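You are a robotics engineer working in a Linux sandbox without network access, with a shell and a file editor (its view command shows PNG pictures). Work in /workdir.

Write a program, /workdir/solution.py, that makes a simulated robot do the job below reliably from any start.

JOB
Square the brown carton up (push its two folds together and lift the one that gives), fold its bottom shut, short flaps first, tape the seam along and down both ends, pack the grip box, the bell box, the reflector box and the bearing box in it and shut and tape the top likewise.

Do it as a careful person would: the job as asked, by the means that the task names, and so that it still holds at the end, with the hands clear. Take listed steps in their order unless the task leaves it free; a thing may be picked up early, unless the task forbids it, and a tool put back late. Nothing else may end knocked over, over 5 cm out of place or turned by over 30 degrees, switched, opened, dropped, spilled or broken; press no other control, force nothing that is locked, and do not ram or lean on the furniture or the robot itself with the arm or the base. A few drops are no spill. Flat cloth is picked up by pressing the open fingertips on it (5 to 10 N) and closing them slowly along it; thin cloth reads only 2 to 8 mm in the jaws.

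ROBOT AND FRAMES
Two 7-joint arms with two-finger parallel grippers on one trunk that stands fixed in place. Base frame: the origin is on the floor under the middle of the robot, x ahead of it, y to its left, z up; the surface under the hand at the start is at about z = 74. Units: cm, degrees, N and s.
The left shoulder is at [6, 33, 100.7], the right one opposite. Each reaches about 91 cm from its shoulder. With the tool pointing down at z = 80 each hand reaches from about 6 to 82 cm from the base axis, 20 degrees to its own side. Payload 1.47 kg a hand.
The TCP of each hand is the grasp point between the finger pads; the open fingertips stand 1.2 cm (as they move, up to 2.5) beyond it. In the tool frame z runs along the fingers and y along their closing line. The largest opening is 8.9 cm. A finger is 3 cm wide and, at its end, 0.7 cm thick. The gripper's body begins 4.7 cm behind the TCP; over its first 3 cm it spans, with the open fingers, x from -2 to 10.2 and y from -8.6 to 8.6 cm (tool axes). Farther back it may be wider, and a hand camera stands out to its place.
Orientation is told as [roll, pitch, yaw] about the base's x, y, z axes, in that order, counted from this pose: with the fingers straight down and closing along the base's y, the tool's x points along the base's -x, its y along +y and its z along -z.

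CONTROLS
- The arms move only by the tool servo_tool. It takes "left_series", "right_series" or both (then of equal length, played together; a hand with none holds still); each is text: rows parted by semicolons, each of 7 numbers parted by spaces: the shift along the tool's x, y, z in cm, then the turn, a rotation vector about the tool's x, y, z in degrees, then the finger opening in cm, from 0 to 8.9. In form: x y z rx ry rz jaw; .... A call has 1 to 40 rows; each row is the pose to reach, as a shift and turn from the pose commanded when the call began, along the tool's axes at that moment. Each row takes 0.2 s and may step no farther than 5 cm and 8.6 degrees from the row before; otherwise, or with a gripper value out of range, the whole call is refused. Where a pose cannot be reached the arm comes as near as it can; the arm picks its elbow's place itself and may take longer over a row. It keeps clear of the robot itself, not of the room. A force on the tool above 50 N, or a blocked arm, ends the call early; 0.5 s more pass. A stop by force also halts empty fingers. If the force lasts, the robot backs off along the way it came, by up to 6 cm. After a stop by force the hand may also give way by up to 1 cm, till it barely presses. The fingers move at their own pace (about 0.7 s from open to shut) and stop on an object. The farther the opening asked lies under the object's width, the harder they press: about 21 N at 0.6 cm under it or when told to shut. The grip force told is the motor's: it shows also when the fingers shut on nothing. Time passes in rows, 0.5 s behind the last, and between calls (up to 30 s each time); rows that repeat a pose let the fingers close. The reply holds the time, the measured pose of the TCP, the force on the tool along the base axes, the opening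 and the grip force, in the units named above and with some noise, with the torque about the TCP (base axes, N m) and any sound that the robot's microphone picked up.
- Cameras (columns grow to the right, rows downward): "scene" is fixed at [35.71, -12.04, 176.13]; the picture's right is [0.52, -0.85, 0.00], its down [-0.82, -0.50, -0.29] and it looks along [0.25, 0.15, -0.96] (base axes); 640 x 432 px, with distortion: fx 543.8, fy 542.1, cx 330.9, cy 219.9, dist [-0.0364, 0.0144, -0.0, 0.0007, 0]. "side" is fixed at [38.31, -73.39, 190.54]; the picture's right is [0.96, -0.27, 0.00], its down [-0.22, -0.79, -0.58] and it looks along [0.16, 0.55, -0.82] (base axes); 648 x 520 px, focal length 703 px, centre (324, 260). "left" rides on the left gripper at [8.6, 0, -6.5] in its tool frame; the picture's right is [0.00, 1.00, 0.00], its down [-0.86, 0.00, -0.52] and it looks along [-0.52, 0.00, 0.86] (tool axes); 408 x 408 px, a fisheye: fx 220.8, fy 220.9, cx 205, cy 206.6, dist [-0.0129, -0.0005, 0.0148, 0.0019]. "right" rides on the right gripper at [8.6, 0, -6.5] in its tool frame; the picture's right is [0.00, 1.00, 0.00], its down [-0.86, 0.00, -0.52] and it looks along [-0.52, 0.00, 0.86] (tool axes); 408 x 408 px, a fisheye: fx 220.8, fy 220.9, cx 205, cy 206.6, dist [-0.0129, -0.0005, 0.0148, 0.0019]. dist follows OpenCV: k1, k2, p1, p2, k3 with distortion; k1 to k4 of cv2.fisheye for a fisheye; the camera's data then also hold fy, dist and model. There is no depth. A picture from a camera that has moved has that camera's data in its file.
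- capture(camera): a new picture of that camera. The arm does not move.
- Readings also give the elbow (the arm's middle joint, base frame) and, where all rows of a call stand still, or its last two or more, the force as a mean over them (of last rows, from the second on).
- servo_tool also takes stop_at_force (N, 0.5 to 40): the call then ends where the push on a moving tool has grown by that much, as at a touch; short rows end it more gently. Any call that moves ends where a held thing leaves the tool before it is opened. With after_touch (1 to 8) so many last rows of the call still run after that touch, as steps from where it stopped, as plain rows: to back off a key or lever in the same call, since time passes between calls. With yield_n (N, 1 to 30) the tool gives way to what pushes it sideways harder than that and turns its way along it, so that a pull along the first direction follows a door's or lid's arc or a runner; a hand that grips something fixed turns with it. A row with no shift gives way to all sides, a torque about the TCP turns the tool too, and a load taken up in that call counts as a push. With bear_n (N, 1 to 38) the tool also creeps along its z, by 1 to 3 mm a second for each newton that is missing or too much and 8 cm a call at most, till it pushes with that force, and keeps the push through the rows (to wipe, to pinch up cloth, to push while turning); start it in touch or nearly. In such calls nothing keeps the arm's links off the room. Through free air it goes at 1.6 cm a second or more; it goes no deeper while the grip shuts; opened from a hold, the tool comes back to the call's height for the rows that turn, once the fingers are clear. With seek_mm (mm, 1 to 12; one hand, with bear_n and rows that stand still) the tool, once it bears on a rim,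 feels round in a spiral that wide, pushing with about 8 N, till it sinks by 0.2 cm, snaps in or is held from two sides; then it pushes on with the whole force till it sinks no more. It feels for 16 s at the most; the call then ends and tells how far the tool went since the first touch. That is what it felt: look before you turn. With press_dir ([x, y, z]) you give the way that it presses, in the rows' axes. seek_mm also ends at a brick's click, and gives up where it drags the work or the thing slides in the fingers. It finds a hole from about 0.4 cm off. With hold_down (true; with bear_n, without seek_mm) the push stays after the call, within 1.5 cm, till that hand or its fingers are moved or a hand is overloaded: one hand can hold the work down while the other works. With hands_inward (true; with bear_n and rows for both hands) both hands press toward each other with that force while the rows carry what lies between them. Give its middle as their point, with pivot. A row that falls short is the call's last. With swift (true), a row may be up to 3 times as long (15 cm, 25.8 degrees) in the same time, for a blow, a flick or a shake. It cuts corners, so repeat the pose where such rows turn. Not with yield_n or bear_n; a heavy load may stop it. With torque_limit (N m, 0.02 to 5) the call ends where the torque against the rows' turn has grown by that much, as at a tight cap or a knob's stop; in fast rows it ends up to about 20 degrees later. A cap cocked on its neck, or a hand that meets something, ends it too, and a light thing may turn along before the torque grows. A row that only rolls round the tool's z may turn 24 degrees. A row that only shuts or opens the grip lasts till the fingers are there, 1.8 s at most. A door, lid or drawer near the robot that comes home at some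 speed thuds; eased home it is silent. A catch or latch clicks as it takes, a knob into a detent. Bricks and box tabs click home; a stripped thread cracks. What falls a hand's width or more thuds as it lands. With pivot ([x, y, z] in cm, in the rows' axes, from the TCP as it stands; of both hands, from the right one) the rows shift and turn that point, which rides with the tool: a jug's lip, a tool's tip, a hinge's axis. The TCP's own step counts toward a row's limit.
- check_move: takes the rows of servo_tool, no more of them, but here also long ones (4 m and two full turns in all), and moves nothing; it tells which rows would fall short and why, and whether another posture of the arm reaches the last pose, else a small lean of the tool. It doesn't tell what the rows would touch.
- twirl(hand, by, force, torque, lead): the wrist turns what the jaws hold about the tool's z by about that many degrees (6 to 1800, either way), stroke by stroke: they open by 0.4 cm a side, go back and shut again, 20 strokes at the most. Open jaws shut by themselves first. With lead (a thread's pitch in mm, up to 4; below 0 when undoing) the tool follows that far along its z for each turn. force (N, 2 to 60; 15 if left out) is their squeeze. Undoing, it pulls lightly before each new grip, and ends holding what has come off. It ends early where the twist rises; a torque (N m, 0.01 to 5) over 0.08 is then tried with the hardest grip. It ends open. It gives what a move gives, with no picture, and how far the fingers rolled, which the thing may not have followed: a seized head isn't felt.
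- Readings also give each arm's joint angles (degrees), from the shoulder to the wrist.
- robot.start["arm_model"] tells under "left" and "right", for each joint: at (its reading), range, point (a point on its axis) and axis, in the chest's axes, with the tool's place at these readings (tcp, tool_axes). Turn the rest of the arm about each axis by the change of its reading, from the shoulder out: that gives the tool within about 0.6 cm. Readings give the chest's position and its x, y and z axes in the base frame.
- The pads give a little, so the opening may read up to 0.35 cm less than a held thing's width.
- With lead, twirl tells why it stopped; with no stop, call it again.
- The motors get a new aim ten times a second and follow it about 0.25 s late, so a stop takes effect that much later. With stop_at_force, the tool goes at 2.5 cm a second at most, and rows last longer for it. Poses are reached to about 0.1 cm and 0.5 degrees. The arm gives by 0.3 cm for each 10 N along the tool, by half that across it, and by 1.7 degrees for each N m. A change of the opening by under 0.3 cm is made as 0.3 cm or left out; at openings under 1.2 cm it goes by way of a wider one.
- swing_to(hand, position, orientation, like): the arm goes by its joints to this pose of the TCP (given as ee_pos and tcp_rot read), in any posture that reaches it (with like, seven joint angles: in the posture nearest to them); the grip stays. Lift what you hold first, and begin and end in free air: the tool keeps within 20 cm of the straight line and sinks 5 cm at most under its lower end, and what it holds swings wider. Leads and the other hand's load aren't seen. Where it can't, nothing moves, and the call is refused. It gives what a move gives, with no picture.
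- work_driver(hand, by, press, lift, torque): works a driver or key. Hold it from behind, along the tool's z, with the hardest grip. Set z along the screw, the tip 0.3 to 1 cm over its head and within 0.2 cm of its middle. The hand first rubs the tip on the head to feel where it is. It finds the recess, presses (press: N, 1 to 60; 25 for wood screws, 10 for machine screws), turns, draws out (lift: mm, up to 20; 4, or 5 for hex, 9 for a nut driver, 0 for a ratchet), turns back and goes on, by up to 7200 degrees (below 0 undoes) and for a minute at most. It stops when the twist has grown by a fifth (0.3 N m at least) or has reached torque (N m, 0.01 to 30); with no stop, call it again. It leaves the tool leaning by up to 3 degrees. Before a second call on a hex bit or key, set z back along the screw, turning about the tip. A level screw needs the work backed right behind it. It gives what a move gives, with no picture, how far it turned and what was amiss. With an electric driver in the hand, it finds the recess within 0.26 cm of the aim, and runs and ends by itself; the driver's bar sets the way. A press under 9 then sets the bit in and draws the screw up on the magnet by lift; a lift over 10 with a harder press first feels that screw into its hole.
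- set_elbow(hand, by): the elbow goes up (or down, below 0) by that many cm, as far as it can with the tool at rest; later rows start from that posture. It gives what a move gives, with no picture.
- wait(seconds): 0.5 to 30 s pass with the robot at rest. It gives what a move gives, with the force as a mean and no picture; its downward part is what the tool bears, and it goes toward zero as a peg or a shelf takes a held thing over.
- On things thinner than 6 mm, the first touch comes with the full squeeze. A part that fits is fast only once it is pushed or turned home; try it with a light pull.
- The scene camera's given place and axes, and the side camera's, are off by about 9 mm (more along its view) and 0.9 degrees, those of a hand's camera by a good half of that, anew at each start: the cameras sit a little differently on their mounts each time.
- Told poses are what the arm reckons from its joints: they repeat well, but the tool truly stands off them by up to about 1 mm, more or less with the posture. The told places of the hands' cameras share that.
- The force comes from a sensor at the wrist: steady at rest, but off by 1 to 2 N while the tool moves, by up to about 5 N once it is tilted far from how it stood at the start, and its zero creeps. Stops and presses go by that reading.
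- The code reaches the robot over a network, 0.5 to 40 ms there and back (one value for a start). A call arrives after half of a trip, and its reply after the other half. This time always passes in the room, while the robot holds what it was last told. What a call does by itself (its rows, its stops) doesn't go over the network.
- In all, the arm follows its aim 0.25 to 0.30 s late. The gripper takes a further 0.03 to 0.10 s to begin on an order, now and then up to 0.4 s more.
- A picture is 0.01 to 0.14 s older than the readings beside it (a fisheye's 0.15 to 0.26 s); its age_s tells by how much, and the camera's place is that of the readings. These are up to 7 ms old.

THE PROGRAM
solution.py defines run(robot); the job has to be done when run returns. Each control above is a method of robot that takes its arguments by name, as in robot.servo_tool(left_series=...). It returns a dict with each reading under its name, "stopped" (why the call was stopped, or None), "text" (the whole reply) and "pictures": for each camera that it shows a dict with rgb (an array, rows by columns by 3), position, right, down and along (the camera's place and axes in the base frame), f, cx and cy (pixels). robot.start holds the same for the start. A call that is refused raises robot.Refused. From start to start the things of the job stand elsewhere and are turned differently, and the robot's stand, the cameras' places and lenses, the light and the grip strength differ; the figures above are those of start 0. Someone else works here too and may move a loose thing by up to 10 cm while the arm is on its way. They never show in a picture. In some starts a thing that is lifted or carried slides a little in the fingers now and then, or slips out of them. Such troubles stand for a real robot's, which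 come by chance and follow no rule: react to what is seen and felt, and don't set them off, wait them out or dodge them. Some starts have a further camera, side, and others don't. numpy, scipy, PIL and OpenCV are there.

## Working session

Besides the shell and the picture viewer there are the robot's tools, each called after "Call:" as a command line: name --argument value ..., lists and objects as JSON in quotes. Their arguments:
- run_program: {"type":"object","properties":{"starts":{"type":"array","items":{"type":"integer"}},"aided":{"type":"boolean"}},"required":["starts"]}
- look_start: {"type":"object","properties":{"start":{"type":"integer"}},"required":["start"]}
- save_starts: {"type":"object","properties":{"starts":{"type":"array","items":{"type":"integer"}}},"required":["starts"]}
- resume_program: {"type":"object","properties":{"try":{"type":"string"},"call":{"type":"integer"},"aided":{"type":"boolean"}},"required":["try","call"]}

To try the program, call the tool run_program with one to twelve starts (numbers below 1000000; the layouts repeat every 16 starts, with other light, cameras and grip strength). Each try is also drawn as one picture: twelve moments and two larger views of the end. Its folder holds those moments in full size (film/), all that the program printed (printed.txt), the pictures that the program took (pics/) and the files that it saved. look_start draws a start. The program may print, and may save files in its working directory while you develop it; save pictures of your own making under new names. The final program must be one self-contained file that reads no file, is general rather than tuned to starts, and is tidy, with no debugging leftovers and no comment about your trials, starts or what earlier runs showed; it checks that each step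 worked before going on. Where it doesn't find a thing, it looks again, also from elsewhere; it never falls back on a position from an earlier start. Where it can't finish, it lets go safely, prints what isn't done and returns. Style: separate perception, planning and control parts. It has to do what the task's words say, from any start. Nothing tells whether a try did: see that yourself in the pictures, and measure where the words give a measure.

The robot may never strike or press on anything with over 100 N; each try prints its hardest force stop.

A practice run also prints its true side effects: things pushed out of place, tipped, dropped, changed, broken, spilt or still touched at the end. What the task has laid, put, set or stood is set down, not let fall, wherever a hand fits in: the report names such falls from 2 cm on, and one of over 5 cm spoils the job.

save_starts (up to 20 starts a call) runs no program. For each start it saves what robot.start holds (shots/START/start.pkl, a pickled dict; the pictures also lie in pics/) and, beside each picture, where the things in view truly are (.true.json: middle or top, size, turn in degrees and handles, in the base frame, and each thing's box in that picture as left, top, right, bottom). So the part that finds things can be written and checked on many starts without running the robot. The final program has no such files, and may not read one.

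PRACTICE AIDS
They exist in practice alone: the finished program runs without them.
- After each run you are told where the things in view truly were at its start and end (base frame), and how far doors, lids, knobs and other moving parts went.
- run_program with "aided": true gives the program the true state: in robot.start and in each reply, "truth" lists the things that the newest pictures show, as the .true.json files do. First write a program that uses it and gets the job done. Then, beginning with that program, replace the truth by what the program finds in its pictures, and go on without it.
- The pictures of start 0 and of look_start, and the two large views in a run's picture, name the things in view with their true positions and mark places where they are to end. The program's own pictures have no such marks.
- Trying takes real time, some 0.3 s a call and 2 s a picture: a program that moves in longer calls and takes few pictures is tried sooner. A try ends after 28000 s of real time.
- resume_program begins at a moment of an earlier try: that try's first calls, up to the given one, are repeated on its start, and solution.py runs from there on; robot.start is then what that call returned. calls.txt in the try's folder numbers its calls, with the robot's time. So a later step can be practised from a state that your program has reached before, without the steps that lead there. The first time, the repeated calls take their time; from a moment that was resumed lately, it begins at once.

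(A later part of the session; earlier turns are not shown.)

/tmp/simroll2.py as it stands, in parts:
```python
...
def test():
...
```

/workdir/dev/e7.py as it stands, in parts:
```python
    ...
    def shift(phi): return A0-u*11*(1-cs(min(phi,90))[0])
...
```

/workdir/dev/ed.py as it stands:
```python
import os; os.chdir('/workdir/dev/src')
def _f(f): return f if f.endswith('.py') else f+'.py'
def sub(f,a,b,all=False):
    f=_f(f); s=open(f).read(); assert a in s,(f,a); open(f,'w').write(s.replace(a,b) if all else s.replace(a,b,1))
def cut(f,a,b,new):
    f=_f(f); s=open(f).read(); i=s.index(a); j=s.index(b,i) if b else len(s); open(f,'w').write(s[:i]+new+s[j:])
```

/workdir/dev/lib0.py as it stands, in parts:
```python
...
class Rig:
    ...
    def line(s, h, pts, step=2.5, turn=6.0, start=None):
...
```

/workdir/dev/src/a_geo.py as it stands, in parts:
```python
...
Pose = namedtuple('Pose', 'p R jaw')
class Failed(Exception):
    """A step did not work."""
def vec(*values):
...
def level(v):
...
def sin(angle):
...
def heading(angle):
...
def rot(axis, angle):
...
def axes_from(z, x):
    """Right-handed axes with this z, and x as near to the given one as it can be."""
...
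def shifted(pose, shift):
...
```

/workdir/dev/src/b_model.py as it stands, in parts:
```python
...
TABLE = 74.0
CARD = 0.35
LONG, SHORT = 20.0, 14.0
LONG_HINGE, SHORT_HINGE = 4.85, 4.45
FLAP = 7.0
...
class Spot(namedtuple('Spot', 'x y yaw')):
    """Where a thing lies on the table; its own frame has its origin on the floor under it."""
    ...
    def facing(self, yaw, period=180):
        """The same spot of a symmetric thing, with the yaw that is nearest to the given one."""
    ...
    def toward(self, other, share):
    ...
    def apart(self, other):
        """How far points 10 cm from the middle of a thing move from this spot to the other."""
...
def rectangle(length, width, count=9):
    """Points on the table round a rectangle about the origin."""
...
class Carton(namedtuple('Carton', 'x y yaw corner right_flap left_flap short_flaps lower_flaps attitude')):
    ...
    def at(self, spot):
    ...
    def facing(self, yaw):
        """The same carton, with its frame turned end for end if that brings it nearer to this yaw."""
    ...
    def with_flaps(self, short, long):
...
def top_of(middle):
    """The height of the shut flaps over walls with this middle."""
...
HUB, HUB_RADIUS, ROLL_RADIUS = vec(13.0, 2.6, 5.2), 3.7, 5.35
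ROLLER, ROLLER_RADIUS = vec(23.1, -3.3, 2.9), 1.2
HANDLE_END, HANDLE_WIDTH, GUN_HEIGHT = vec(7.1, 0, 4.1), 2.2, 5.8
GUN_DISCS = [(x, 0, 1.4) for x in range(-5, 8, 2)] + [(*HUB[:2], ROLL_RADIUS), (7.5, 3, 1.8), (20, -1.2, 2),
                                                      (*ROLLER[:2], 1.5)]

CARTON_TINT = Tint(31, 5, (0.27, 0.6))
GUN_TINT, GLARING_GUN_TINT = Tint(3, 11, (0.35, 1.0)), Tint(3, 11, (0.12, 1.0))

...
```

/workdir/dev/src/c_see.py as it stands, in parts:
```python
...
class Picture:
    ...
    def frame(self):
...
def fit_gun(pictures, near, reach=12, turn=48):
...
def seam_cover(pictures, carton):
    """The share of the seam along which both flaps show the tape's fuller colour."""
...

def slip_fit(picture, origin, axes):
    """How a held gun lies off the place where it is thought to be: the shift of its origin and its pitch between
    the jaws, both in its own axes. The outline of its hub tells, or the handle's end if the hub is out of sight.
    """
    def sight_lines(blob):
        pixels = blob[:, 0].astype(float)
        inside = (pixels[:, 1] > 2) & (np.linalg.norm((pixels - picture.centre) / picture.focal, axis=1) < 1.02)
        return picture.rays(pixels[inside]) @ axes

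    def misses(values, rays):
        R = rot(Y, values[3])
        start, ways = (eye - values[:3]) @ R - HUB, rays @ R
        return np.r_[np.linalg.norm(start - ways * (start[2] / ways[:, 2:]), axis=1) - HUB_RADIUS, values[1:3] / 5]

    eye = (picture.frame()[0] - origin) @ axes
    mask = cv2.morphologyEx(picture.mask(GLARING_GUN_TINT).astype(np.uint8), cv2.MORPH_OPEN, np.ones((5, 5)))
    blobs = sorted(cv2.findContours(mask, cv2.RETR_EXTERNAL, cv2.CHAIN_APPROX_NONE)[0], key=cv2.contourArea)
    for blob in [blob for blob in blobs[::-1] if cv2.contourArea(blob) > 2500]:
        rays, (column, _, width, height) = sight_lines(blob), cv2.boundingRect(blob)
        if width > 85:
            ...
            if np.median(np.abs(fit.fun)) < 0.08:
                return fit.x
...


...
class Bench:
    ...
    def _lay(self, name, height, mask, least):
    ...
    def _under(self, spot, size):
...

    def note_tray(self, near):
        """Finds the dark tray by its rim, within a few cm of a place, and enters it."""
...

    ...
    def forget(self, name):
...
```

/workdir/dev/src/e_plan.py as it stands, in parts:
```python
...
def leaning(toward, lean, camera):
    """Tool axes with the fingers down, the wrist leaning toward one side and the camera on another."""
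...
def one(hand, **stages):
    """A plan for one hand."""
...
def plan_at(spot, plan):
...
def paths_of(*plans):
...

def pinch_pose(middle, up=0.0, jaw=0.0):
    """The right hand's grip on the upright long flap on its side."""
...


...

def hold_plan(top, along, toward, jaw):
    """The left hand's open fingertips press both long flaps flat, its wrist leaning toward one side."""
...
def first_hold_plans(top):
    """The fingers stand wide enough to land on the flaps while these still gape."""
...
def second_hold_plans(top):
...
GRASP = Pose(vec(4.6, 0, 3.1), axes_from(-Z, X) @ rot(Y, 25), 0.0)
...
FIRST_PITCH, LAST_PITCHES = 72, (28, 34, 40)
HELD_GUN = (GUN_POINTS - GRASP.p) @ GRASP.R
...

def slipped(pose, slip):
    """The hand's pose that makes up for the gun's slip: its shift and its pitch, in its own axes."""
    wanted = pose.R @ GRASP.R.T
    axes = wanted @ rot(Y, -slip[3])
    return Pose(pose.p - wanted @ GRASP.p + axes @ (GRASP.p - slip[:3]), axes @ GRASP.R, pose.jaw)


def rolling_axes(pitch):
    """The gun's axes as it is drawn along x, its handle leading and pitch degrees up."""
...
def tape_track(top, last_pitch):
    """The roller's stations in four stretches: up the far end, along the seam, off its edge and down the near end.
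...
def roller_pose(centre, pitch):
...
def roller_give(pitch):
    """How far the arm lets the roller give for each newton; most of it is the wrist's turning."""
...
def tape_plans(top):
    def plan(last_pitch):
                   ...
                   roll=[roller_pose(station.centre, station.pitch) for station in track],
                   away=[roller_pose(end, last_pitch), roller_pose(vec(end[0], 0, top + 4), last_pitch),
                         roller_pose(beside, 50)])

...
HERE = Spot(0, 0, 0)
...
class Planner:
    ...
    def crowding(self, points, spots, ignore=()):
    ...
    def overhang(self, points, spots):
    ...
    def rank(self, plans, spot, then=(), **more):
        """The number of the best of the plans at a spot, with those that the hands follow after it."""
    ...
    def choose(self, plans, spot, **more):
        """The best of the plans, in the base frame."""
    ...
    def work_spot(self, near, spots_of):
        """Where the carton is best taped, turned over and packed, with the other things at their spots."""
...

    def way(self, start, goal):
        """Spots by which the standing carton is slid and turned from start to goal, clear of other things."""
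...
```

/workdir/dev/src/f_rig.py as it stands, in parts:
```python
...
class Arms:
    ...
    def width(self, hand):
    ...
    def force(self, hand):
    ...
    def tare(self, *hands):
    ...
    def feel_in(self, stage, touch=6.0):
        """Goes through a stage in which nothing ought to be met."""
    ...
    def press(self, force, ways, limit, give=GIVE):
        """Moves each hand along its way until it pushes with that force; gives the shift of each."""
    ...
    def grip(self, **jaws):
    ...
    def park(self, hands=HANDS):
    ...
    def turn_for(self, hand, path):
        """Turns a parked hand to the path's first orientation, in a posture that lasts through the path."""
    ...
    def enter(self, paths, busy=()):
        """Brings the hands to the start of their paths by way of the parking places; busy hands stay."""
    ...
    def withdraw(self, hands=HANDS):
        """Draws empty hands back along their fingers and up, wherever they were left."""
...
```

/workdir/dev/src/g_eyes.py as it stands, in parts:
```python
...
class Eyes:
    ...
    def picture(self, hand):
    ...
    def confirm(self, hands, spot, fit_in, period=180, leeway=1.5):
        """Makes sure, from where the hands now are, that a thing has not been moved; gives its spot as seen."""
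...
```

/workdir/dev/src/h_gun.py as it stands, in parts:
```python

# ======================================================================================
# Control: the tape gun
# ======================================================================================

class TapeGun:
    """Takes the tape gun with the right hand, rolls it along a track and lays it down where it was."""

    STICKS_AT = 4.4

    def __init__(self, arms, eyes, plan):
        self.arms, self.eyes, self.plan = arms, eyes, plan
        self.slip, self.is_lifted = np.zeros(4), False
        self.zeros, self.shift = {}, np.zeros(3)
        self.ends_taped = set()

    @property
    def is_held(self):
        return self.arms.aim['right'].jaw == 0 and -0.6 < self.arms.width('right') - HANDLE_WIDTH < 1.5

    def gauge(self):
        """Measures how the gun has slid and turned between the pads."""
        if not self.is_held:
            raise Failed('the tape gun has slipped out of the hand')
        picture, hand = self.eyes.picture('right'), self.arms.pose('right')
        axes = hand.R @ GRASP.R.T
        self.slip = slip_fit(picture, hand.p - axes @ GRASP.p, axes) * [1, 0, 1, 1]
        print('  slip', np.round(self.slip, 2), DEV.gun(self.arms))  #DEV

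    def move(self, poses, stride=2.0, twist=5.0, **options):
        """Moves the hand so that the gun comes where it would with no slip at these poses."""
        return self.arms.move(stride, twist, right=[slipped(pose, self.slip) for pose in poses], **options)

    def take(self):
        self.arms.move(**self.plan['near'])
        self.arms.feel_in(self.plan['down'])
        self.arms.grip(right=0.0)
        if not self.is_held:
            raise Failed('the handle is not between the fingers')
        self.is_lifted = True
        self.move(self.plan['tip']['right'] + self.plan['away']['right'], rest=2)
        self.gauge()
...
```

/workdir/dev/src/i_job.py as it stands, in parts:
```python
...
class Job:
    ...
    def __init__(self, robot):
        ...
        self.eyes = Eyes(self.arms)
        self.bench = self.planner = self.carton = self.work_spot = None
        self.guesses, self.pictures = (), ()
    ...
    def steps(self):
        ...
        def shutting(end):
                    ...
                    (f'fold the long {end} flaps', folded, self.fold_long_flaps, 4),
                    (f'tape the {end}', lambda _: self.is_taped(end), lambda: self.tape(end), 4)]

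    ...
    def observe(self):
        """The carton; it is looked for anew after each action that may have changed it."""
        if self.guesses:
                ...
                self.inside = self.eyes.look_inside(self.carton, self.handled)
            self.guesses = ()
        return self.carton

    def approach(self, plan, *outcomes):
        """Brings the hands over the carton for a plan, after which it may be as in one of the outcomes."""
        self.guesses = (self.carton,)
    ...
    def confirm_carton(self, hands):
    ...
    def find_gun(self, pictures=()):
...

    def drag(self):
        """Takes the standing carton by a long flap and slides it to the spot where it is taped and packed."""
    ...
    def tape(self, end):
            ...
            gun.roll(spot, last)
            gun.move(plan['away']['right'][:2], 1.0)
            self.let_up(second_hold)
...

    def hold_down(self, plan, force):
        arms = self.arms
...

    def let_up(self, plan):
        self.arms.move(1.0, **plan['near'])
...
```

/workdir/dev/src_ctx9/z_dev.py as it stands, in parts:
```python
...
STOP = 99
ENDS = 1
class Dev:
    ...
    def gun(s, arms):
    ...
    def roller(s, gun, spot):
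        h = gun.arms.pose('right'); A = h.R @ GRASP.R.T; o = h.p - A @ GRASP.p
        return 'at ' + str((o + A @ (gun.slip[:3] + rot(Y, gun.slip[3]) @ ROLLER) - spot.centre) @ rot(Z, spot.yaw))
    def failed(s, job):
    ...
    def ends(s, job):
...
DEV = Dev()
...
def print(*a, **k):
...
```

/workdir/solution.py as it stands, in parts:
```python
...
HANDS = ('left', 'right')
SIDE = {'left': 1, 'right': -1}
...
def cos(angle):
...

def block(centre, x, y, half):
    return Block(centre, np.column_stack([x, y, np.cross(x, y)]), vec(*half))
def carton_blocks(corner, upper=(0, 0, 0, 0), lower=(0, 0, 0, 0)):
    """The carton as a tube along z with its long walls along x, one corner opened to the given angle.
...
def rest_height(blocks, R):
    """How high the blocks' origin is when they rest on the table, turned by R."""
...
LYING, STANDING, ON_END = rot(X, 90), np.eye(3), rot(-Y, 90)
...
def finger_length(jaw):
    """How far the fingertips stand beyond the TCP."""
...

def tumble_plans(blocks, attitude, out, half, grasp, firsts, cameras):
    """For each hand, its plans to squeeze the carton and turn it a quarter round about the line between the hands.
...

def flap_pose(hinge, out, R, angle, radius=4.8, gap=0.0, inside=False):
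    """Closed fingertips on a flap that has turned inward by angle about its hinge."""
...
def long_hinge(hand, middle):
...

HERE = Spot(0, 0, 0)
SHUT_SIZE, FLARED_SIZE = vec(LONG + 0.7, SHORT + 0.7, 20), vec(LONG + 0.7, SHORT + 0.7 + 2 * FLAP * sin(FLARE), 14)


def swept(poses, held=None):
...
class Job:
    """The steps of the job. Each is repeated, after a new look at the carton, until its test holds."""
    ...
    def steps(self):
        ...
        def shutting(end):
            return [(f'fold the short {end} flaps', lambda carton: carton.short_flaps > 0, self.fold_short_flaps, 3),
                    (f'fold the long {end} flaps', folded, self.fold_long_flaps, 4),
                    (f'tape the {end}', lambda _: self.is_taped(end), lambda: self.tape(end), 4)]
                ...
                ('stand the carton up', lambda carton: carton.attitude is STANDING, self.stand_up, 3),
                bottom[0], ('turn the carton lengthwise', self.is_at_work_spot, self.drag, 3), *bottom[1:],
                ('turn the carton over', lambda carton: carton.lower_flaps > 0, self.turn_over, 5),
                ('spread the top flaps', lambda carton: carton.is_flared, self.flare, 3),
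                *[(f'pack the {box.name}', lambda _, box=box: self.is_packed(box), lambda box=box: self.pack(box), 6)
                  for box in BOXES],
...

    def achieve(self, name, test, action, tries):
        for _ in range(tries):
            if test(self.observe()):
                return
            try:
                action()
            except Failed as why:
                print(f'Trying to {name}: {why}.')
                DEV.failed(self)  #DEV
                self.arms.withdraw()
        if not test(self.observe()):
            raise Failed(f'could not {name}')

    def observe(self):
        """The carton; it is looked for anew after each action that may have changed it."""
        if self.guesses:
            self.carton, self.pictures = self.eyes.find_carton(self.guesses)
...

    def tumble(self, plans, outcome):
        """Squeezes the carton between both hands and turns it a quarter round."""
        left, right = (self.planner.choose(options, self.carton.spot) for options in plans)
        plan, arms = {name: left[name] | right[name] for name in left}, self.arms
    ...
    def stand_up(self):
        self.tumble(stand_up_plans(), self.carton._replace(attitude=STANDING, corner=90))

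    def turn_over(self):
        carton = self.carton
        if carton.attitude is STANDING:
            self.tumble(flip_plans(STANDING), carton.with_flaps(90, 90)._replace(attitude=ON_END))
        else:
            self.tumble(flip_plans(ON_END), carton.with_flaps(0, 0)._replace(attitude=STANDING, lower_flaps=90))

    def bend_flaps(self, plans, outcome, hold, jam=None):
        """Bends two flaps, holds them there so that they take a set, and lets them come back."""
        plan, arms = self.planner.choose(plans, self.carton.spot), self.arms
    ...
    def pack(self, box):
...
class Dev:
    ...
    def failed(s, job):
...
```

```bash
cd /workdir; python - <<'E'
exec(open('/workdir/dev/ed.py').read())
# slip about the pads
sub('c_see','''def slip_fit(picture, origin, axes):
    """How a held gun lies off the place where it is thought to be: the shift of its origin and its pitch between
    the jaws, both in its own axes. The outline of its hub tells, or the handle's end if the hub is out of sight.
    """''','''def slip_fit(picture, hand, grasp):
    """How the gun in a hand lies off its grasp: its shift and its pitch about the pads, both in its own axes.

    The outline of its hub tells, or the end of its handle if the hub is out of sight.
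    """''')
sub('c_see',"start, ways = (eye - values[:3]) @ R - HUB, rays @ R","start, ways = (eye - grasp.p - values[:3]) @ R + grasp.p - HUB, rays @ R")
sub('c_see',"    eye = (picture.frame()[0] - origin) @ axes\n","    axes = hand.R @ grasp.R.T\n    eye = (picture.frame()[0] - hand.p) @ axes + grasp.p\n")
cut('e_plan','def slipped(','def rolling_axes','''def slipped(pose, slip):
    """The hand's pose that makes up for the gun's slip: its shift and its pitch, in its own axes."""
    axes = pose.R @ GRASP.R.T @ rot(Y, -slip[3])
    return Pose(pose.p - axes @ slip[:3], axes @ GRASP.R, pose.jaw)


''')
sub('z_dev',"(o + A @ (gun.slip[:3] + rot(Y, gun.slip[3]) @ ROLLER) - spot.centre)","(h.p + A @ (gun.slip[:3] + rot(Y, gun.slip[3]) @ (ROLLER - GRASP.p)) - spot.centre)")
cut('e_plan','def pinch_pose(','def hold_plan(','''def haul_plan(grasp, way, rise):
    """The right hand takes a thing by that grasp and slides it along these spots (in the base frame)."""
    over = shifted(grasp, rise * Z)
    return one('right', over=[way[0].pose(over)], down=[way[0].pose(grasp)],
               slide=[spot.pose(grasp._replace(jaw=0.0)) for spot in way],
               away=[way[-1].pose(grasp), way[-1].pose(over)])


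def carton_haul_plans(middle, way):
    """The standing carton is taken by the upright long flap on the right hand's side."""
    grasp = Pose(vec(0, (SHORT + CARD) / 2, middle + LONG_HINGE + FLAP - 1.4), axes_from(-Z, -X), 4.5)
    return [haul_plan(grasp, way, 7)]


def gun_haul_plans(way):
    return [haul_plan(Pose(vec(2.6, 0, TABLE + 3.1), leaning(-X, lean, camera), 5.0), way, 17)
            for lean in (0, 20) for camera in (X, -X)]


''')
cut('e_plan','    def way(self, start, goal):',None,'''    def way(self, start, goal, outline, bend, ignore=()):
        """Spots by which a thing with this outline is slid and turned from start to goal, clear of other things."""
        shares = np.linspace(0, 1, 16)
        ways = [np.array([Spot(*start.toward(goal, k ** late)[:2], start.toward(goal, k).yaw) for k in shares])
                + np.sin(np.pi * shares)[:, None] * bend * aside for late in (1, 3, 0.4) for aside in (0 * Y, -Y, Y, -X, X)]
        costs = [(self.crowding(outline, way, ignore) + self.overhang(outline, way)).sum() + 0.15 * i
                 for i, way in enumerate(ways)]
        return [Spot(*spot) for spot in ways[np.argmin(costs)]]
''')
sub('b_model','''
CARTON_TINT =''','''GUN_OUTLINE = np.array([vec(x, y, TABLE) + r * heading(a) for x, y, r in GUN_DISCS for a in range(0, 360, 45)])

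CARTON_TINT =''')
sub('c_see','''    def note_tray(self, near):''','''    def note_carton(self, carton):
        self._lay('carton', 2 * (carton.middle - TABLE) + 5, self._under(carton.spot, vec(LONG + 1, SHORT + 1)), 1)

    def note_tray(self, near):''')
open('h_gun.py','w').write('''

# ======================================================================================
# Control: the tape gun
# ======================================================================================

class TapeGun:
    """Takes the tape gun with the right hand, rolls it along a track and lays it down where it was."""

    STICKS_AT = 4.4

    def __init__(self, arms, eyes, plan):
        self.arms, self.eyes, self.plan = arms, eyes, plan
        self.slip, self.way_back = np.zeros(4), []
        self.zeros, self.pitch, self.shift = {}, None, np.zeros(3)
        self.ends_taped = set()

    @property
    def is_held(self):
        return self.arms.aim['right'].jaw == 0 and -0.6 < self.arms.width('right') - HANDLE_WIDTH < 1.5

    def gauge(self, leeway=0.0):
        """Measures how the gun lies between the pads; a slide of less than leeway is passed over."""
        if self.is_held:
            with contextlib.suppress(Failed):
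                slip = slip_fit(self.eyes.picture('right'), self.arms.pose('right'), GRASP) * [1, 0, 1, 1]
                print('  slip', np.round(slip, 2), DEV.gun(self.arms))  #DEV
                if np.abs((slip - self.slip) * [1, 1, 0.5, 0.15]).max() >= leeway:
                    self.slip = slip

    def check_hold(self, leeway=0.0):
        self.gauge(leeway)
        if not self.is_held:
            raise Failed('the tape gun has slipped out of the hand')
        if abs(self.slip[0]) > 1.6 or abs(self.slip[3]) > 10:
            raise Failed('the tape gun slides between the fingers')

    def move(self, poses, stride=2.0, twist=5.0, **options):
        """Moves the hand so that the gun comes where it would with no slip at these poses."""
        return self.arms.move(stride, twist, right=[slipped(pose, self.slip) for pose in poses], **options)

    def take(self):
        self.arms.move(**self.plan['near'])
        self.arms.feel_in(self.plan['down'])
        self.arms.grip(right=0.0)
        if not self.is_held:
            raise Failed('the handle is not between the fingers')
        self.way_back = self.plan['away']['right']
        self.move(self.plan['tip']['right'] + self.way_back, rest=2)
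        self.check_hold()

    def back_off(self):
        """Takes the roller off the carton, first the way that it is pushed and then up."""
        if self.is_held and self.pitch:
            load = self._load()
            off = shifted(self.arms.aim['right'], 2.5 * load / max(np.linalg.norm(load), 3))
            self.arms.move(1.5, right=[off, shifted(off, (10 + self.slip[0]) * Z)])

    def put_back(self):
        for pose in self.way_back:
            if self.is_held:
                self.move([pose], 3.0, 7.0, rest=2)
                self.gauge()
        if self.is_held and self.way_back:
            self.lay_down()
        if self.arms.aim['right'].jaw == 0:
            self.arms.grip(right=5.0)
        self.arms.move(1.5, right=shifted(self.arms.aim['right'], -12 * self.arms.aim['right'].R[:, 2]))

    def lay_down(self):
        """Sets the roller on the table and tips the gun down; if it is met too early, this begins higher up."""
        poses = self.plan['tip']['right'][::-1]
        for rise in (0, 2, 5, 9):
            rises = np.linspace(rise, rise / 6, len(poses))
            if not self.move([shifted(pose, up * Z) for pose, up in zip(poses, rises)], 1.0, rest=2, touch=14):
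                break
        print('  laid', rise, self.arms.load('right'))  #DEV

    def weigh(self, poses, pitches):
        """Reads the force in free air at each pitch, since the sensor's zero changes with it."""
        self.way_back = poses[:1] + self.way_back
        for pose, pitch in zip(poses, pitches):
            self.move([pose], rest=4)
            self.zeros[pitch] = self.arms.force('right')

    def _load(self):
        pitches = sorted(self.zeros)
        return self.arms.force('right') - [np.interp(self.pitch, pitches, part)
                                           for part in zip(*map(self.zeros.get, pitches))]

    def glide(self, spot, stations, stride=0.3):
        """Moves through the stations with the push that each asks for, without feeling for it."""
        self.pitch = stations[-1].pitch
        self.move([spot.pose(roller_pose(centre + self.shift - roller_give(pitch) @ normal * push, pitch))
                   for centre, normal, pitch, push in stations], stride, 3.0, rest=3)

    def bear_on(self, spot, station):
        """Goes to a station and bears on the carton there; where the roller is held back by an edge, it climbs."""
        normal = station.normal
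        for _ in range(8):
            self.glide(spot, [station], 0.7)
            load = self._load() @ rot(Z, spot.yaw)
            felt, drag = max(load @ normal, np.linalg.norm(load[::2]) - 1.2), load @ np.cross(normal, Y)
            print('    roll', np.round(station.centre[::2], 1), round(station.pitch), 'F', np.round(load, 1), 'n %.1f' % felt, 'shift', np.round(self.shift[::2], 2), 'w', self.arms.width('right'), self.arms.sounds.count('rip'), 'L', np.round(self.arms.load('left'), 1), DEV.roller(self, spot))  #DEV
            if np.abs(self.shift).max() > 2 or np.linalg.norm(load) > 16 or not self.is_held:
                raise Failed('the roller does not meet the carton where it should')
            if drag > 3.5 and normal[2] > 0.5:
                self.shift += 0.2 * Z
                continue
            lack = np.clip(station.push - felt, -3, 3)
            self.shift -= normal * 0.7 * lack * (normal @ roller_give(station.pitch) @ normal)
            if felt > self.STICKS_AT:
                return
        raise Failed('the roller does not press on the carton')

    def roll(self, spot, stations):
        """Rolls through the stations, going on from each only when the roller presses hard enough there.

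        An end of the carton counts as taped when tape is heard to come off the roll there.
        """
        self.shift += 0.3 * level(stations[0].normal)
        for station in stations:
            heard = self.arms.sounds.count('rip')
            self.check_hold(0.45)
            self.bear_on(spot, station)
            if abs(station.normal[0]) == 1 and self.arms.sounds.count('rip') > heard:
                self.ends_taped.add(station.normal[0])
        self.shift *= Z
''')
cut('i_job','    def drag(self):','    def hold_down(self','''    def haul(self, plan):
        """Shuts the right hand on a thing and slides it over the table."""
        arms = self.arms
        arms.feel_in(plan['down'])
        arms.grip(right=0.0)
        print('    pinch', arms.width('right'))  #DEV
        try:
            if arms.width('right') < 0.15:
                raise Failed('there is nothing between the fingers')
            if arms.move(1.0, 4, rest=2, touch=12, **plan['slide']):
                raise Failed('something is in the way')
        finally:
            arms.grip(right=plan['down']['right'][0].jaw)
        arms.move(**plan['away'])

    def drag(self):
        """Takes the standing carton by a long flap and slides it to the spot where it is taped and packed."""
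        carton, planner = self.carton, self.planner
        self.work_spot = self.work_spot or planner.work_spot(carton.spot, self.spots)
        way = planner.way(carton.spot, self.work_spot, rectangle(LONG + 1, SHORT + 1), 3)
        plan = planner.choose(carton_haul_plans(carton.middle, way), HERE)
        self.approach(plan, carton.at(self.work_spot))
        self.haul(plan)

    def return_gun(self):
        """Slides the gun back to the spot from which it was taken."""
        spot = self.spots['tape gun'].facing(self.gun_home.yaw, 360)
        self.bench.note_carton(self.carton)
        try:
            way = self.planner.way(spot, self.gun_home, GUN_OUTLINE, 9, ['tape gun'])
            plan = self.planner.choose(gun_haul_plans(way), HERE, ignore=['tape gun'])
        finally:
            self.bench.forget('carton')
        self.guesses = (self.carton,)
        self.arms.enter(paths_of(plan))
        self.arms.tare('right')
        self.haul(plan)

    def is_taped(self, end):
        if len(self.ends_taped[end]) == 2: print('  cover', seam_cover(self.pictures, self.carton)); DEV.ends(self)  #DEV
        return not self.gun_home and len(self.ends_taped[end]) == 2 and seam_cover(self.pictures, self.carton) > 0.85

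    def tape(self, end):
        if self.gun_home:
            return self.return_gun()
        carton, planner, arms = self.carton, self.planner, self.arms
        spot, top = carton.spot, top_of(carton.middle)
        gun_spot, plans = self.find_gun(), tape_plans(top)
        choice = planner.rank(plans, spot, held=HELD_GUN, ignore=['tape gun'])
        plan, last_pitch = plan_at(spot, plans[choice]), LAST_PITCHES[choice]
        taking = planner.taking(gun_spot, carton, plan)
        second_hold = planner.choose(second_hold_plans(top), spot)
        first_hold = planner.choose(first_hold_plans(top), spot, then=[second_hold])
        self.guesses = (carton,)
        arms.park()
        arms.turn_for('left', paths_of(first_hold, second_hold)['left'])
        arms.enter(paths_of(taking, plan))
        self.eyes.confirm(['right'], gun_spot, lambda pictures: fit_gun(pictures, gun_spot), 360)
        arms.tare('right')
        gun, self.gun_home = TapeGun(arms, self.eyes, taking), gun_spot
        try:
            gun.take()
            arms.move(4.5, 8, rest=2, **first_hold['over'])
            self.confirm_carton(['left'])
            gun.weigh(plan['beside']['right'], (last_pitch, FIRST_PITCH))
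            self.guesses = (carton.with_flaps(90, 90), carton)
            self.draw_tape(gun, plan, tape_track(top, last_pitch), first_hold, second_hold)
        except Failed:
            with contextlib.suppress(Failed):
                gun.back_off()
            arms.withdraw(['left'])
            raise
        finally:
            self.ends_taped[end] |= gun.ends_taped
            gun.put_back()

    def draw_tape(self, gun, plan, track, first_hold, second_hold):
        """Draws the gun along the track; the left hand holds the carton first ahead of it and then behind it."""
        spot, (first, seam, edge, last) = self.carton.spot, track
        self.hold_down(first_hold)
        gun.check_hold()
        gun.move(plan['near']['right'])
        gun.roll(spot, first)
        self.let_up(first_hold)
        gun.roll(spot, seam)
        self.hold_down(second_hold)
        gun.glide(spot, edge)
        gun.roll(spot, last)
        gun.move(plan['away']['right'][:2], 1.0)
        self.let_up(second_hold)

''')
cut('i_job','    def hold_down(self','    def let_up','''    def hold_down(self, plan):
        arms = self.arms
        arms.move(4.5, 8, rest=2, **plan['over'])
        arms.tare('left')
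        arms.move(**plan['near'])
        if arms.move(0.5, rest=3, touch=30, **plan['press']):
            raise Failed('the long flaps do not go down')
        arms.press(15, {'left': -Z}, 1.5)

''')
sub('i_job',"""            self.guesses = ()
        return self.carton
""","""            self.guesses = ()
        if self.gun_home and self.find_gun().facing(self.gun_home.yaw, 360).apart(self.gun_home) < 3.5:
            self.gun_home = None
        return self.carton
""")
sub('i_job','''"""The carton; it is looked for anew after each action that may have changed it."""''','''"""The carton; it is looked for anew after each action that may have changed it, and so is the gun."""''')
sub('i_job',"self.carton = self.work_spot = None","self.carton = self.work_spot = self.gun_home = None")
sub('i_job',"lambda: self.tape(end), 4)","lambda: self.tape(end), 7)")
sub('e_plan',"""roller_pose(vec(end[0], 0, top + 4), last_pitch),
                         roller_pose(beside, 50)])""","""roller_pose(vec(end[0], 0, top + 4), last_pitch)])""")
sub('i_job',"gun.move(plan['away']['right'][:2], 1.0)","gun.move(plan['away']['right'], 1.0)")
sub('z_dev','ENDS = 1','ENDS = 0')
E
cd /workdir; python dev/mk3.py from=044_start30:6 stop=7
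```

```text
try 044_start30 call 162
ok 2362 lines
```

```bash
cd /workdir; sed -i 's/(10 + self.slip\[0\]) \* Z/(12 + self.slip[0]) * Z/' dev/src/h_gun.py; python dev/mk3.py from=044_start30:6 stop=7
```

```text
try 044_start30 call 162
ok 2362 lines
```

Call:
resume_program --try "044_start30" --call 162 --aided true

```text
start 30: the program ran to its end; ended at 554 s after 93 calls; force stops 0; side effects: none; picture: runs/048_start30/film.png
truly, at the start (base frame, cm): brown carton middle [58.5, -13.0, 74.2], turned -90.0 degrees; grip box middle [65.0, 16.5, 75.9], turned -90.0 degrees; brown carton inside top [54.2, -13.0, 81.3], turned -90.0 degrees; bell box middle [52.0, 16.5, 76.4], turned -90.0 degrees; reflector box middle [52.0, 7.2, 75.7], turned -90.0 degrees; bearing box middle [64.5, 7.2, 75.9], turned -90.0 degrees; brown carton back bottom flap middle [50.1, -27.0, 75.1], turned to 0.0 degrees (shut 90.0, open 0.0); black spares tray middle [59.5, 12.0, 74.7], turned -90.0 degrees; brown carton front bottom flap middle [50.1, -13.0, 74.2], turned to 0.0 degrees (shut 90.0, open 0.0); brown carton left bottom flap middle [50.5, -10.0, 74.8], turned to 0.0 degrees (shut 90.0, open 0.0); brown carton right bottom flap middle [50.5, -30.0, 74.4], turned to -0.0 degrees (shut 90.0, open 0.0); brown carton back wall middle [58.5, -27.0, 75.1], turned to 178.0 degrees (shut 90.0, open 0.0); brown carton left wall middle [58.5, -10.0, 74.8], turned to 2.0 degrees (shut 90.0, open 0.0); brown carton right wall middle [58.5, -30.0, 74.4], turned to 2.0 degrees (shut 90.0, open 0.0); brown carton back top flap middle [66.8, -27.0, 75.1], turned to 0.0 degrees (shut 90.0, open 0.0); brown carton left top flap middle [66.4, -10.0, 74.8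], turned to 0.0 degrees (shut 90.0, open 0.0)
truly, at the end (base frame, cm): brown carton middle [46.7, -27.4, 85.9], turned -11.0 degrees; grip box middle [65.0, 16.5, 75.9], turned -90.0 degrees; brown carton inside top [48.0, -20.4, 90.1], turned -11.0 degrees; bell box middle [52.0, 16.5, 76.4], turned -90.0 degrees; reflector box middle [52.0, 7.2, 75.7], turned -90.0 degrees; bearing box middle [64.5, 7.2, 75.9], turned -90.0 degrees; brown carton front bottom flap middle [47.2, -24.7, 93.0], turned to 50.4 degrees (shut 90.0, open 0.0); brown carton right bottom flap middle [54.8, -21.6, 89.9], turned to 96.1 degrees (shut 90.0, open 0.0); brown carton left bottom flap middle [41.8, -19.3, 90.4], turned to 88.5 degrees (shut 90.0, open 0.0); brown carton back bottom flap middle [49.4, -16.2, 92.9], turned to 52.9 degrees (shut 90.0, open 0.0); brown carton right wall middle [58.3, -22.4, 85.9], turned to 87.7 degrees (shut 90.0, open 0.0); brown carton left wall middle [38.3, -18.5, 85.9], turned to 87.7 degrees (shut 90.0, open 0.0); brown carton front top flap middle [46.7, -27.5, 77.5], turned to -0.9 degrees (shut 90.0, open 0.0); brown carton back wall middle [49.9, -13.4, 85.9], turned to 92.3 degrees (shut 90.0, open 0.0); brown carton right top flap middle [58.3, -22.4, 77.9], turned to -0.0 degrees (shut 90.0, open 0.0); red tape gun middle [60.5, -53.0, 76.9], turned 0.0 degrees
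truly, parts that move: brown carton back bottom flap turns from 90 (shut) to 0 (open) degrees: 0 at the start, 0 to 90.4 on the way, 52.9 at the end; brown carton front bottom flap turns from 90 (shut) to 0 (open) degrees: 0 at the start, 0 to 88.9 on the way, 50.4 at the end; brown carton left bottom flap turns from 90 (shut) to 0 (open) degrees: 0 at the start, 0 to 142.3 on the way, 88.5 at the end; brown carton right bottom flap turns from 90 (shut) to 0 (open) degrees: -0 at the start, -0 to 158.7 on the way, 96.1 at the end; brown carton back wall turns from 90 (shut) to 0 (open) degrees: 178 at the start, 45 to 178 on the way, 92.3 at the end; brown carton left wall turns from 90 (shut) to 0 (open) degrees: 2 at the start, 2 to 135 on the way, 87.7 at the end; brown carton right wall turns from 90 (shut) to 0 (open) degrees: 2 at the start, 2 to 135 on the way, 87.7 at the end; brown carton back top flap turns from 90 (shut) to 0 (open) degrees: 0 at the start, -0.2 to 4.3 on the way, 1.1 at the end
Trying to tape the bottom: the tape gun slides between the fingers.
Trying to tape the bottom: it is out of reach.
Trying to tape the bottom: it is out of reach.
Trying to tape the bottom: it is out of reach.
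Trying to tape the bottom: it is out of reach.
Trying to tape the bottom: it is out of reach.
Trying to tape the bottom: it is out of reach.
Stopped: could not tape the bottom. Not done: tape the bottom, turn the carton over, spread the top flaps, pack the grip box, pack the bell box, pack the reflec
```

```bash
cd /workdir; cat > dev/F.sh <<'E'
#!/bin/sh
sed 's/  */ /g; s/ shift / sh /; s/roll \[/r[/; s/TRUE handle/T/; s/centre \[[^]]*\]//' | grep -v "^left_\|^right_\|^chest\|costs" | cut -c1-${1:-135}
E
chmod +x dev/F.sh; dev/F.sh < runs/048_start30/log.txt | head -40
```

```text
=== 6 tape the bottom: call 162 clock 400.9 cpu 1
 find tape gun [ 51. -54.7 0.1] 0.96 157 TRUE [51.1, -54.7, 76.9] 0.0 tilt 0
 confirm [ 0. 0. -0.] 0.95 109
 slip [ 0.07 -0. 0.12 0.07] T [ 0.17 -0.07 2.88]  pitch -0.2
 confirm [0. 0.1 0.1] 0.94 84
 press 15 [-2.4] [0.]
 press 15 [-0.7] [-0.19]
 slip [ 0.17 -0. 0.12 0.17] T [0.19 0.07 2.89]  pitch -0.2
 slip [10.41 0. 0. 0. ] T [10.6 -0.13 2.81]  pitch 0.3
 stop: stopped in row 2 (left hand): the held thing left the tool; the commanded pose is now the measured one
 slip [10.42 0. 0. 0. ] T [10.53 -0.1 2.88]  pitch 0.7
 slip [10.34 0. 0. 0. ] T [10.5 -0.13 2.89]  pitch 1.1
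 laid 0 [ 0.8 -0.3 -0.3]
Trying to tape the bottom: the tape gun slides between the fingers.
 in <lambda>:1861 > tape:2149 > draw_tape:2165 > roll:1830 > check_hold:1742 call 199
 carton
 [ 48.1 -20.5 169.3 92.9 90.6 53.2] 0.79 174
 [ 48.1 -20.5 169.2 92.4 50.7 53. ] 0.84 174
 TRUE [48.0, -20.4, 90.1] -11.0 bbf=53 btf=1 bw=92 fbf=50 ftf=-1 lbf=88 ltf=0 lw=88 rbf=96 rtf=-0 rw=88
 find tape gun [ 51.1 -54.8 0. ] 0.96 157 TRUE [51.2, -54.8, 76.9] 0.0 tilt 0
 find tape gun [ 51.1 -54.8 0. ] 0.96 157 TRUE [51.2, -54.8, 76.9] 0.0 tilt 0
Trying to tape the bottom: it is out of reach.
 in <lambda>:1861 > tape:2131 > rank:1338 > cheapest:1332 call 216
 find tape gun [ 51.1 -54.8 0. ] 0.96 157 TRUE [51.2, -54.8, 76.9] 0.0 tilt 0
Trying to tape the bottom: it is out of reach.
 in <lambda>:1861 > tape:2131 > rank:1338 > cheapest:1332 call 223
 find tape gun [ 51.1 -54.8 0. ] 0.96 157 TRUE [51.2, -54.8, 76.9] 0.0 tilt 0
Trying to tape the bottom: it is out of reach.
 in <lambda>:1861 > tape:2131 > rank:1338 > cheapest:1332 call 230
 find tape gun [ 51.1 -54.8 0. ] 0.96 157 TRUE [51.2, -54.8, 76.9] 0.0 tilt 0
Trying to tape the bottom: it is out of reach.
 in <lambda>:1861 > tape:2131 > rank:1338 > cheapest:1332 call 237
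 find tape gun [ 51.1 -54.8 0.1] 0.97 158 TRUE [51.2, -54.8, 76.9] 0.0 tilt 0
Trying to tape the bottom: it is out of reach.
 in <lambda>:1861 > tape:2131 > rank:1338 > cheapest:1332 call 244
 find tape gun [ 51.1 -54.8 0. ] 0.96 157 TRUE [51.2, -54.8, 76.9] 0.0 tilt 0
Trying to tape the bottom: it is out of reach.
 in <lambda>:1861 > tape:2131 > rank:1338 > cheapest:1332 call 251
Stopped: could not tape the bottom. Not done: tape the bottom, turn the carton over, spread the top flaps, pack the grip box, pack the 
```

```bash
cd /workdir; python - <<'E'
exec(open('/workdir/dev/ed.py').read())
cut('e_plan','def tumble_plans(','def flap_pose(','''def squeeze_plans(blocks, attitude, out, half, grasp, firsts, cameras, angle=90, way=(HERE,) * 19):
    """For each hand, its plans to squeeze the carton, turn it about the line between the hands and carry it a way.

    out is the left wall's normal and grasp a point of the carton on that line. A hand stands tilt degrees
    off the line, at first toward the direction that lies first degrees round from straight up.
    """
    def plan(hand, tilt, first, camera):
        def pose(step, gap, up):
            turn = rot(out, angle * step / last)
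            normal, lean, axes = out * SIDE[hand], rot(out, first) @ turn @ Z, turn @ attitude
            R = axes_from(-normal * cos(tilt) - lean * sin(tilt), camera * lean)
            tips = (rest_height(blocks, axes) + up) * Z + axes @ grasp + normal * (half + gap)
            return way[step].pose(Pose(tips - finger_length(5) * R[:, 2] - 1.5 * camera * R[:, 0], R, 5.0))

        return one(hand, over=[pose(0, 3, 10)], near=[pose(0, 2, 0)], squeeze=[pose(0, -0.6, 0)],
                   turn=[pose(step, -0.6, 1.0) for step in range(len(way))],
                   lower=[pose(last, -0.6, 0)], loose=[pose(last, 2, 0)], away=[pose(last, 4, 10)])

    last = len(way) - 1
    return [[plan(hand, tilt, first, camera) for tilt in (35, 45) for first in firsts for camera in cameras[hand]]
            for hand in HANDS]


def stand_up_plans():
    cameras = dict.fromkeys(HANDS, [-1])
    return squeeze_plans(carton_blocks(90), LYING, X, LONG / 2 + CARD, 0 * Z, (-45, -57, -66), cameras)


def flip_plans(attitude):
    """A quarter turn for the carton with one end shut; on its way, its open end points to the robot."""
    grasp, cameras = -2.2 * Z * (attitude is ON_END), {'left': [-1, 1], 'right': [-1]}
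    return squeeze_plans(carton_blocks(90, (90,) * 4), attitude, -Y, SHORT / 2 + CARD, grasp, (-50, -62, -72), cameras)


def carry_plans(carton, way):
    """Carries the carton by its long walls along these spots (in the base frame)."""
    blocks, cameras = carton_blocks(90, lower=(carton.lower_flaps,) * 4), dict.fromkeys(HANDS, [-1])
    return squeeze_plans(blocks, carton.attitude, -Y, SHORT / 2 + CARD, 0 * Z, (0, -25, -45), cameras, 0, way)


''')
sub('e_plan',"HERE = Spot(0, 0, 0)\n","")
sub('b_model',"def block(centre","HERE = Spot(0, 0, 0)\n\n\ndef block(centre")
sub('e_plan',"    over = shifted(grasp, rise * Z)\n","    over = shifted(grasp, -rise * grasp.R[:, 2])\n")
cut('e_plan','def carton_haul_plans(','def gun_haul_plans','''def carton_haul_plans(carton, way):
    """The standing carton is taken by its open long flap on the right hand's side."""
    hinge, out = long_hinge('right', carton.middle)
    along = Z * cos(carton.right_flap) - out * sin(carton.right_flap)
    return [haul_plan(Pose(hinge + along * (FLAP - 1.4), axes_from(-along, -X), 4.5), way, 7)]


''')
sub('i_job','''    def tumble(self, plans, outcome):
        """Squeezes the carton between both hands and turns it a quarter round."""
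        left, right = (self.planner.choose(options, self.carton.spot) for options in plans)''','''    def squeeze(self, plans, spot, outcome):
        """Squeezes the carton between both hands, moves it and sets it down."""
        left, right = (self.planner.choose(options, spot) for options in plans)''')
sub('i_job',"self.tumble(stand_up_plans(), self","self.squeeze(stand_up_plans(), self.carton.spot, self")
cut('i_job',"        if carton.attitude is STANDING:\n            self.tumble","    def bend_flaps",'''        if carton.attitude is STANDING:
            outcome = carton.with_flaps(90, 90)._replace(attitude=ON_END)
        else:
            outcome = carton.with_flaps(0, 0)._replace(attitude=STANDING, lower_flaps=90)
        self.squeeze(flip_plans(carton.attitude), carton.spot, outcome)

''')
cut('i_job',"    def drag(self):","    def return_gun",'''    def move_to_work_spot(self):
        """Brings the carton to the spot where it is taped and packed, by an open flap or else by its walls."""
        carton, planner = self.carton, self.planner
        self.work_spot = self.work_spot or planner.work_spot(carton.spot, self.spots)
        way = planner.way(carton.spot, self.work_spot, rectangle(LONG + 1, SHORT + 1), 3)
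        if carton.right_flap < 10:
            plan = planner.choose(carton_haul_plans(carton, way), HERE)
            self.approach(plan, carton.at(self.work_spot))
            self.haul(plan)
        else:
            self.squeeze(carry_plans(carton, way), HERE, carton.at(self.work_spot))

''')
sub('i_job',"self.is_at_work_spot, self.drag, 3), *bottom[1:],","self.is_at_work_spot, self.move_to_work_spot, 4), *bottom[1:],")
cut('i_job',"    def achieve(","    def observe(",'''    def achieve(self, name, test, action, tries):
        """Tries the action till the test holds; a carton that has strayed from its work spot is brought back first."""
        for attempt in range(tries):
            if test(self.observe()):
                return
            strayed = self.work_spot and not self.gun_home and self.carton.spot.apart(self.work_spot) > 5
            try:
                (self.move_to_work_spot if strayed and attempt % 3 < 2 else action)()
            except Failed as why:
                print(f'Trying to {name}: {why}.')
                DEV.failed(self)  #DEV
                self.arms.withdraw()
        if not test(self.observe()):
            raise Failed(f'could not {name}')

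''')
sub('i_job',"self.fold_short_flaps, 3)","self.fold_short_flaps, 5)")
sub('i_job',"self.fold_long_flaps, 4)","self.fold_long_flaps, 6)")
sub('i_job',"lambda: self.tape(end), 7)","lambda: self.tape(end), 9)")
sub('i_job',"self.turn_over, 5)","self.turn_over, 7)")
sub('i_job',"self.flare, 3)","self.flare, 5)")
sub('i_job',"self.pack(box), 6)","self.pack(box), 8)")
sub('h_gun',"        if self.is_held and self.pitch:\n","        if self.is_held and self.zeros:\n")
sub('h_gun',"self.zeros, self.pitch, self.shift = {}, None, np.zeros(3)","self.zeros, self.pitch, self.shift = {}, FIRST_PITCH, np.zeros(3)")
sub('h_gun',"            load = self._load()\n            off = shifted(self.arms.aim['right'], 2.5 * load / max(np.linalg.norm(load), 3))\n","            load = level(self._load())\n            off = shifted(self.arms.aim['right'], 2.5 * load / max(np.linalg.norm(load), 4))\n")
E
cd /workdir; python dev/mk3.py from=048_start30:6 stop=7 >/dev/null; python dev/mk3.py from=044_start30:6 stop=7; cat >> solution.py <<'E'

_tape = Job.tape
def tape(self, end):
    if not hasattr(self, 'once'):
        self.once = 1
        c = self.carton; goal = Spot(c.x - 5, c.y - 6, c.yaw - 22)
        self.squeeze(carry_plans(c, [c.spot.toward(goal, k) for k in np.linspace(0, 1, 16)]), HERE, c.at(goal))
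        return
    return _tape(self, end)
Job.tape = tape
E
```

```text
try 044_start30 call 162
ok 2379 lines
```

Call:
resume_program --try "044_start30" --call 162 --aided true

```text
start 30: the program ran to its end; ended at 663 s after 151 calls; force stops 0; side effects: none; picture: runs/049_start30/film.png
truly, at the start (base frame, cm): brown carton middle [58.5, -13.0, 74.2], turned -90.0 degrees; grip box middle [65.0, 16.5, 75.9], turned -90.0 degrees; brown carton inside top [54.2, -13.0, 81.3], turned -90.0 degrees; bell box middle [52.0, 16.5, 76.4], turned -90.0 degrees; reflector box middle [52.0, 7.2, 75.7], turned -90.0 degrees; bearing box middle [64.5, 7.2, 75.9], turned -90.0 degrees; brown carton back bottom flap middle [50.1, -27.0, 75.1], turned to 0.0 degrees (shut 90.0, open 0.0); black spares tray middle [59.5, 12.0, 74.7], turned -90.0 degrees; brown carton front bottom flap middle [50.1, -13.0, 74.2], turned to 0.0 degrees (shut 90.0, open 0.0); brown carton left bottom flap middle [50.5, -10.0, 74.8], turned to 0.0 degrees (shut 90.0, open 0.0); brown carton right bottom flap middle [50.5, -30.0, 74.4], turned to -0.0 degrees (shut 90.0, open 0.0); brown carton back wall middle [58.5, -27.0, 75.1], turned to 178.0 degrees (shut 90.0, open 0.0); brown carton left wall middle [58.5, -10.0, 74.8], turned to 2.0 degrees (shut 90.0, open 0.0); brown carton right wall middle [58.5, -30.0, 74.4], turned to 2.0 degrees (shut 90.0, open 0.0); brown carton back top flap middle [66.8, -27.0, 75.1], turned to 0.0 degrees (shut 90.0, open 0.0); brown carton left top flap middle [66.4, -10.0, 74.8], turned to 0.0 degrees (shut 90.0, open 0.0)
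truly, at the end (base frame, cm): brown carton middle [56.1, -23.1, 85.9], turned 19.0 degrees; grip box middle [65.0, 16.5, 75.9], turned -90.0 degrees; brown carton inside top [53.8, -16.4, 90.1], turned 19.0 degrees; bell box middle [52.0, 16.5, 76.4], turned -90.0 degrees; reflector box middle [52.0, 7.2, 75.7], turned -90.0 degrees; bearing box middle [64.5, 7.2, 75.9], turned -90.0 degrees; brown carton left bottom flap middle [47.7, -18.5, 90.3], turned to 90.3 degrees (shut 90.0, open 0.0); brown carton front bottom flap middle [55.0, -19.8, 90.7], turned to 90.4 degrees (shut 90.0, open 0.0); brown carton left wall middle [44.3, -19.6, 85.9], turned to 88.7 degrees (shut 90.0, open 0.0); brown carton back bottom flap middle [52.9, -12.8, 90.7], turned to 90.4 degrees (shut 90.0, open 0.0); brown carton right bottom flap middle [60.2, -14.1, 89.9], turned to 96.1 degrees (shut 90.0, open 0.0); brown carton front top flap middle [56.1, -23.1, 77.5], turned to 1.5 degrees (shut 90.0, open 0.0); brown carton left top flap middle [44.3, -19.6, 77.9], turned to 0.0 degrees (shut 90.0, open 0.0); red tape gun middle [60.5, -52.9, 76.9], turned 0.0 degrees; brown carton back wall middle [51.7, -9.5, 85.9], turned to 91.3 degrees (shut 90.0, open 0.0); brown carton right wall middle [63.6, -13.0, 85.9], turned to 88.7 degrees (shut 90.0, open 0.0)
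truly, parts that move: brown carton back bottom flap turns from 90 (shut) to 0 (open) degrees: 0 at the start, 0 to 90.4 on the way, 90.4 at the end; brown carton front bottom flap turns from 90 (shut) to 0 (open) degrees: 0 at the start, 0 to 90.4 on the way, 90.4 at the end; brown carton left bottom flap turns from 90 (shut) to 0 (open) degrees: 0 at the start, 0 to 90.9 on the way, 90.3 at the end; brown carton right bottom flap turns from 90 (shut) to 0 (open) degrees: -0 at the start, -0 to 96.2 on the way, 96.1 at the end; brown carton back wall turns from 90 (shut) to 0 (open) degrees: 178 at the start, 91.3 to 178 on the way, 91.3 at the end; brown carton left wall turns from 90 (shut) to 0 (open) degrees: 2 at the start, 2 to 88.7 on the way, 88.7 at the end; brown carton right wall turns from 90 (shut) to 0 (open) degrees: 2 at the start, 2 to 88.7 on the way, 88.7 at the end; brown carton back top flap turns from 90 (shut) to 0 (open) degrees: 0 at the start, -0.3 to 0.7 on the way, 0.2 at the end
The carton is packed and taped.
```

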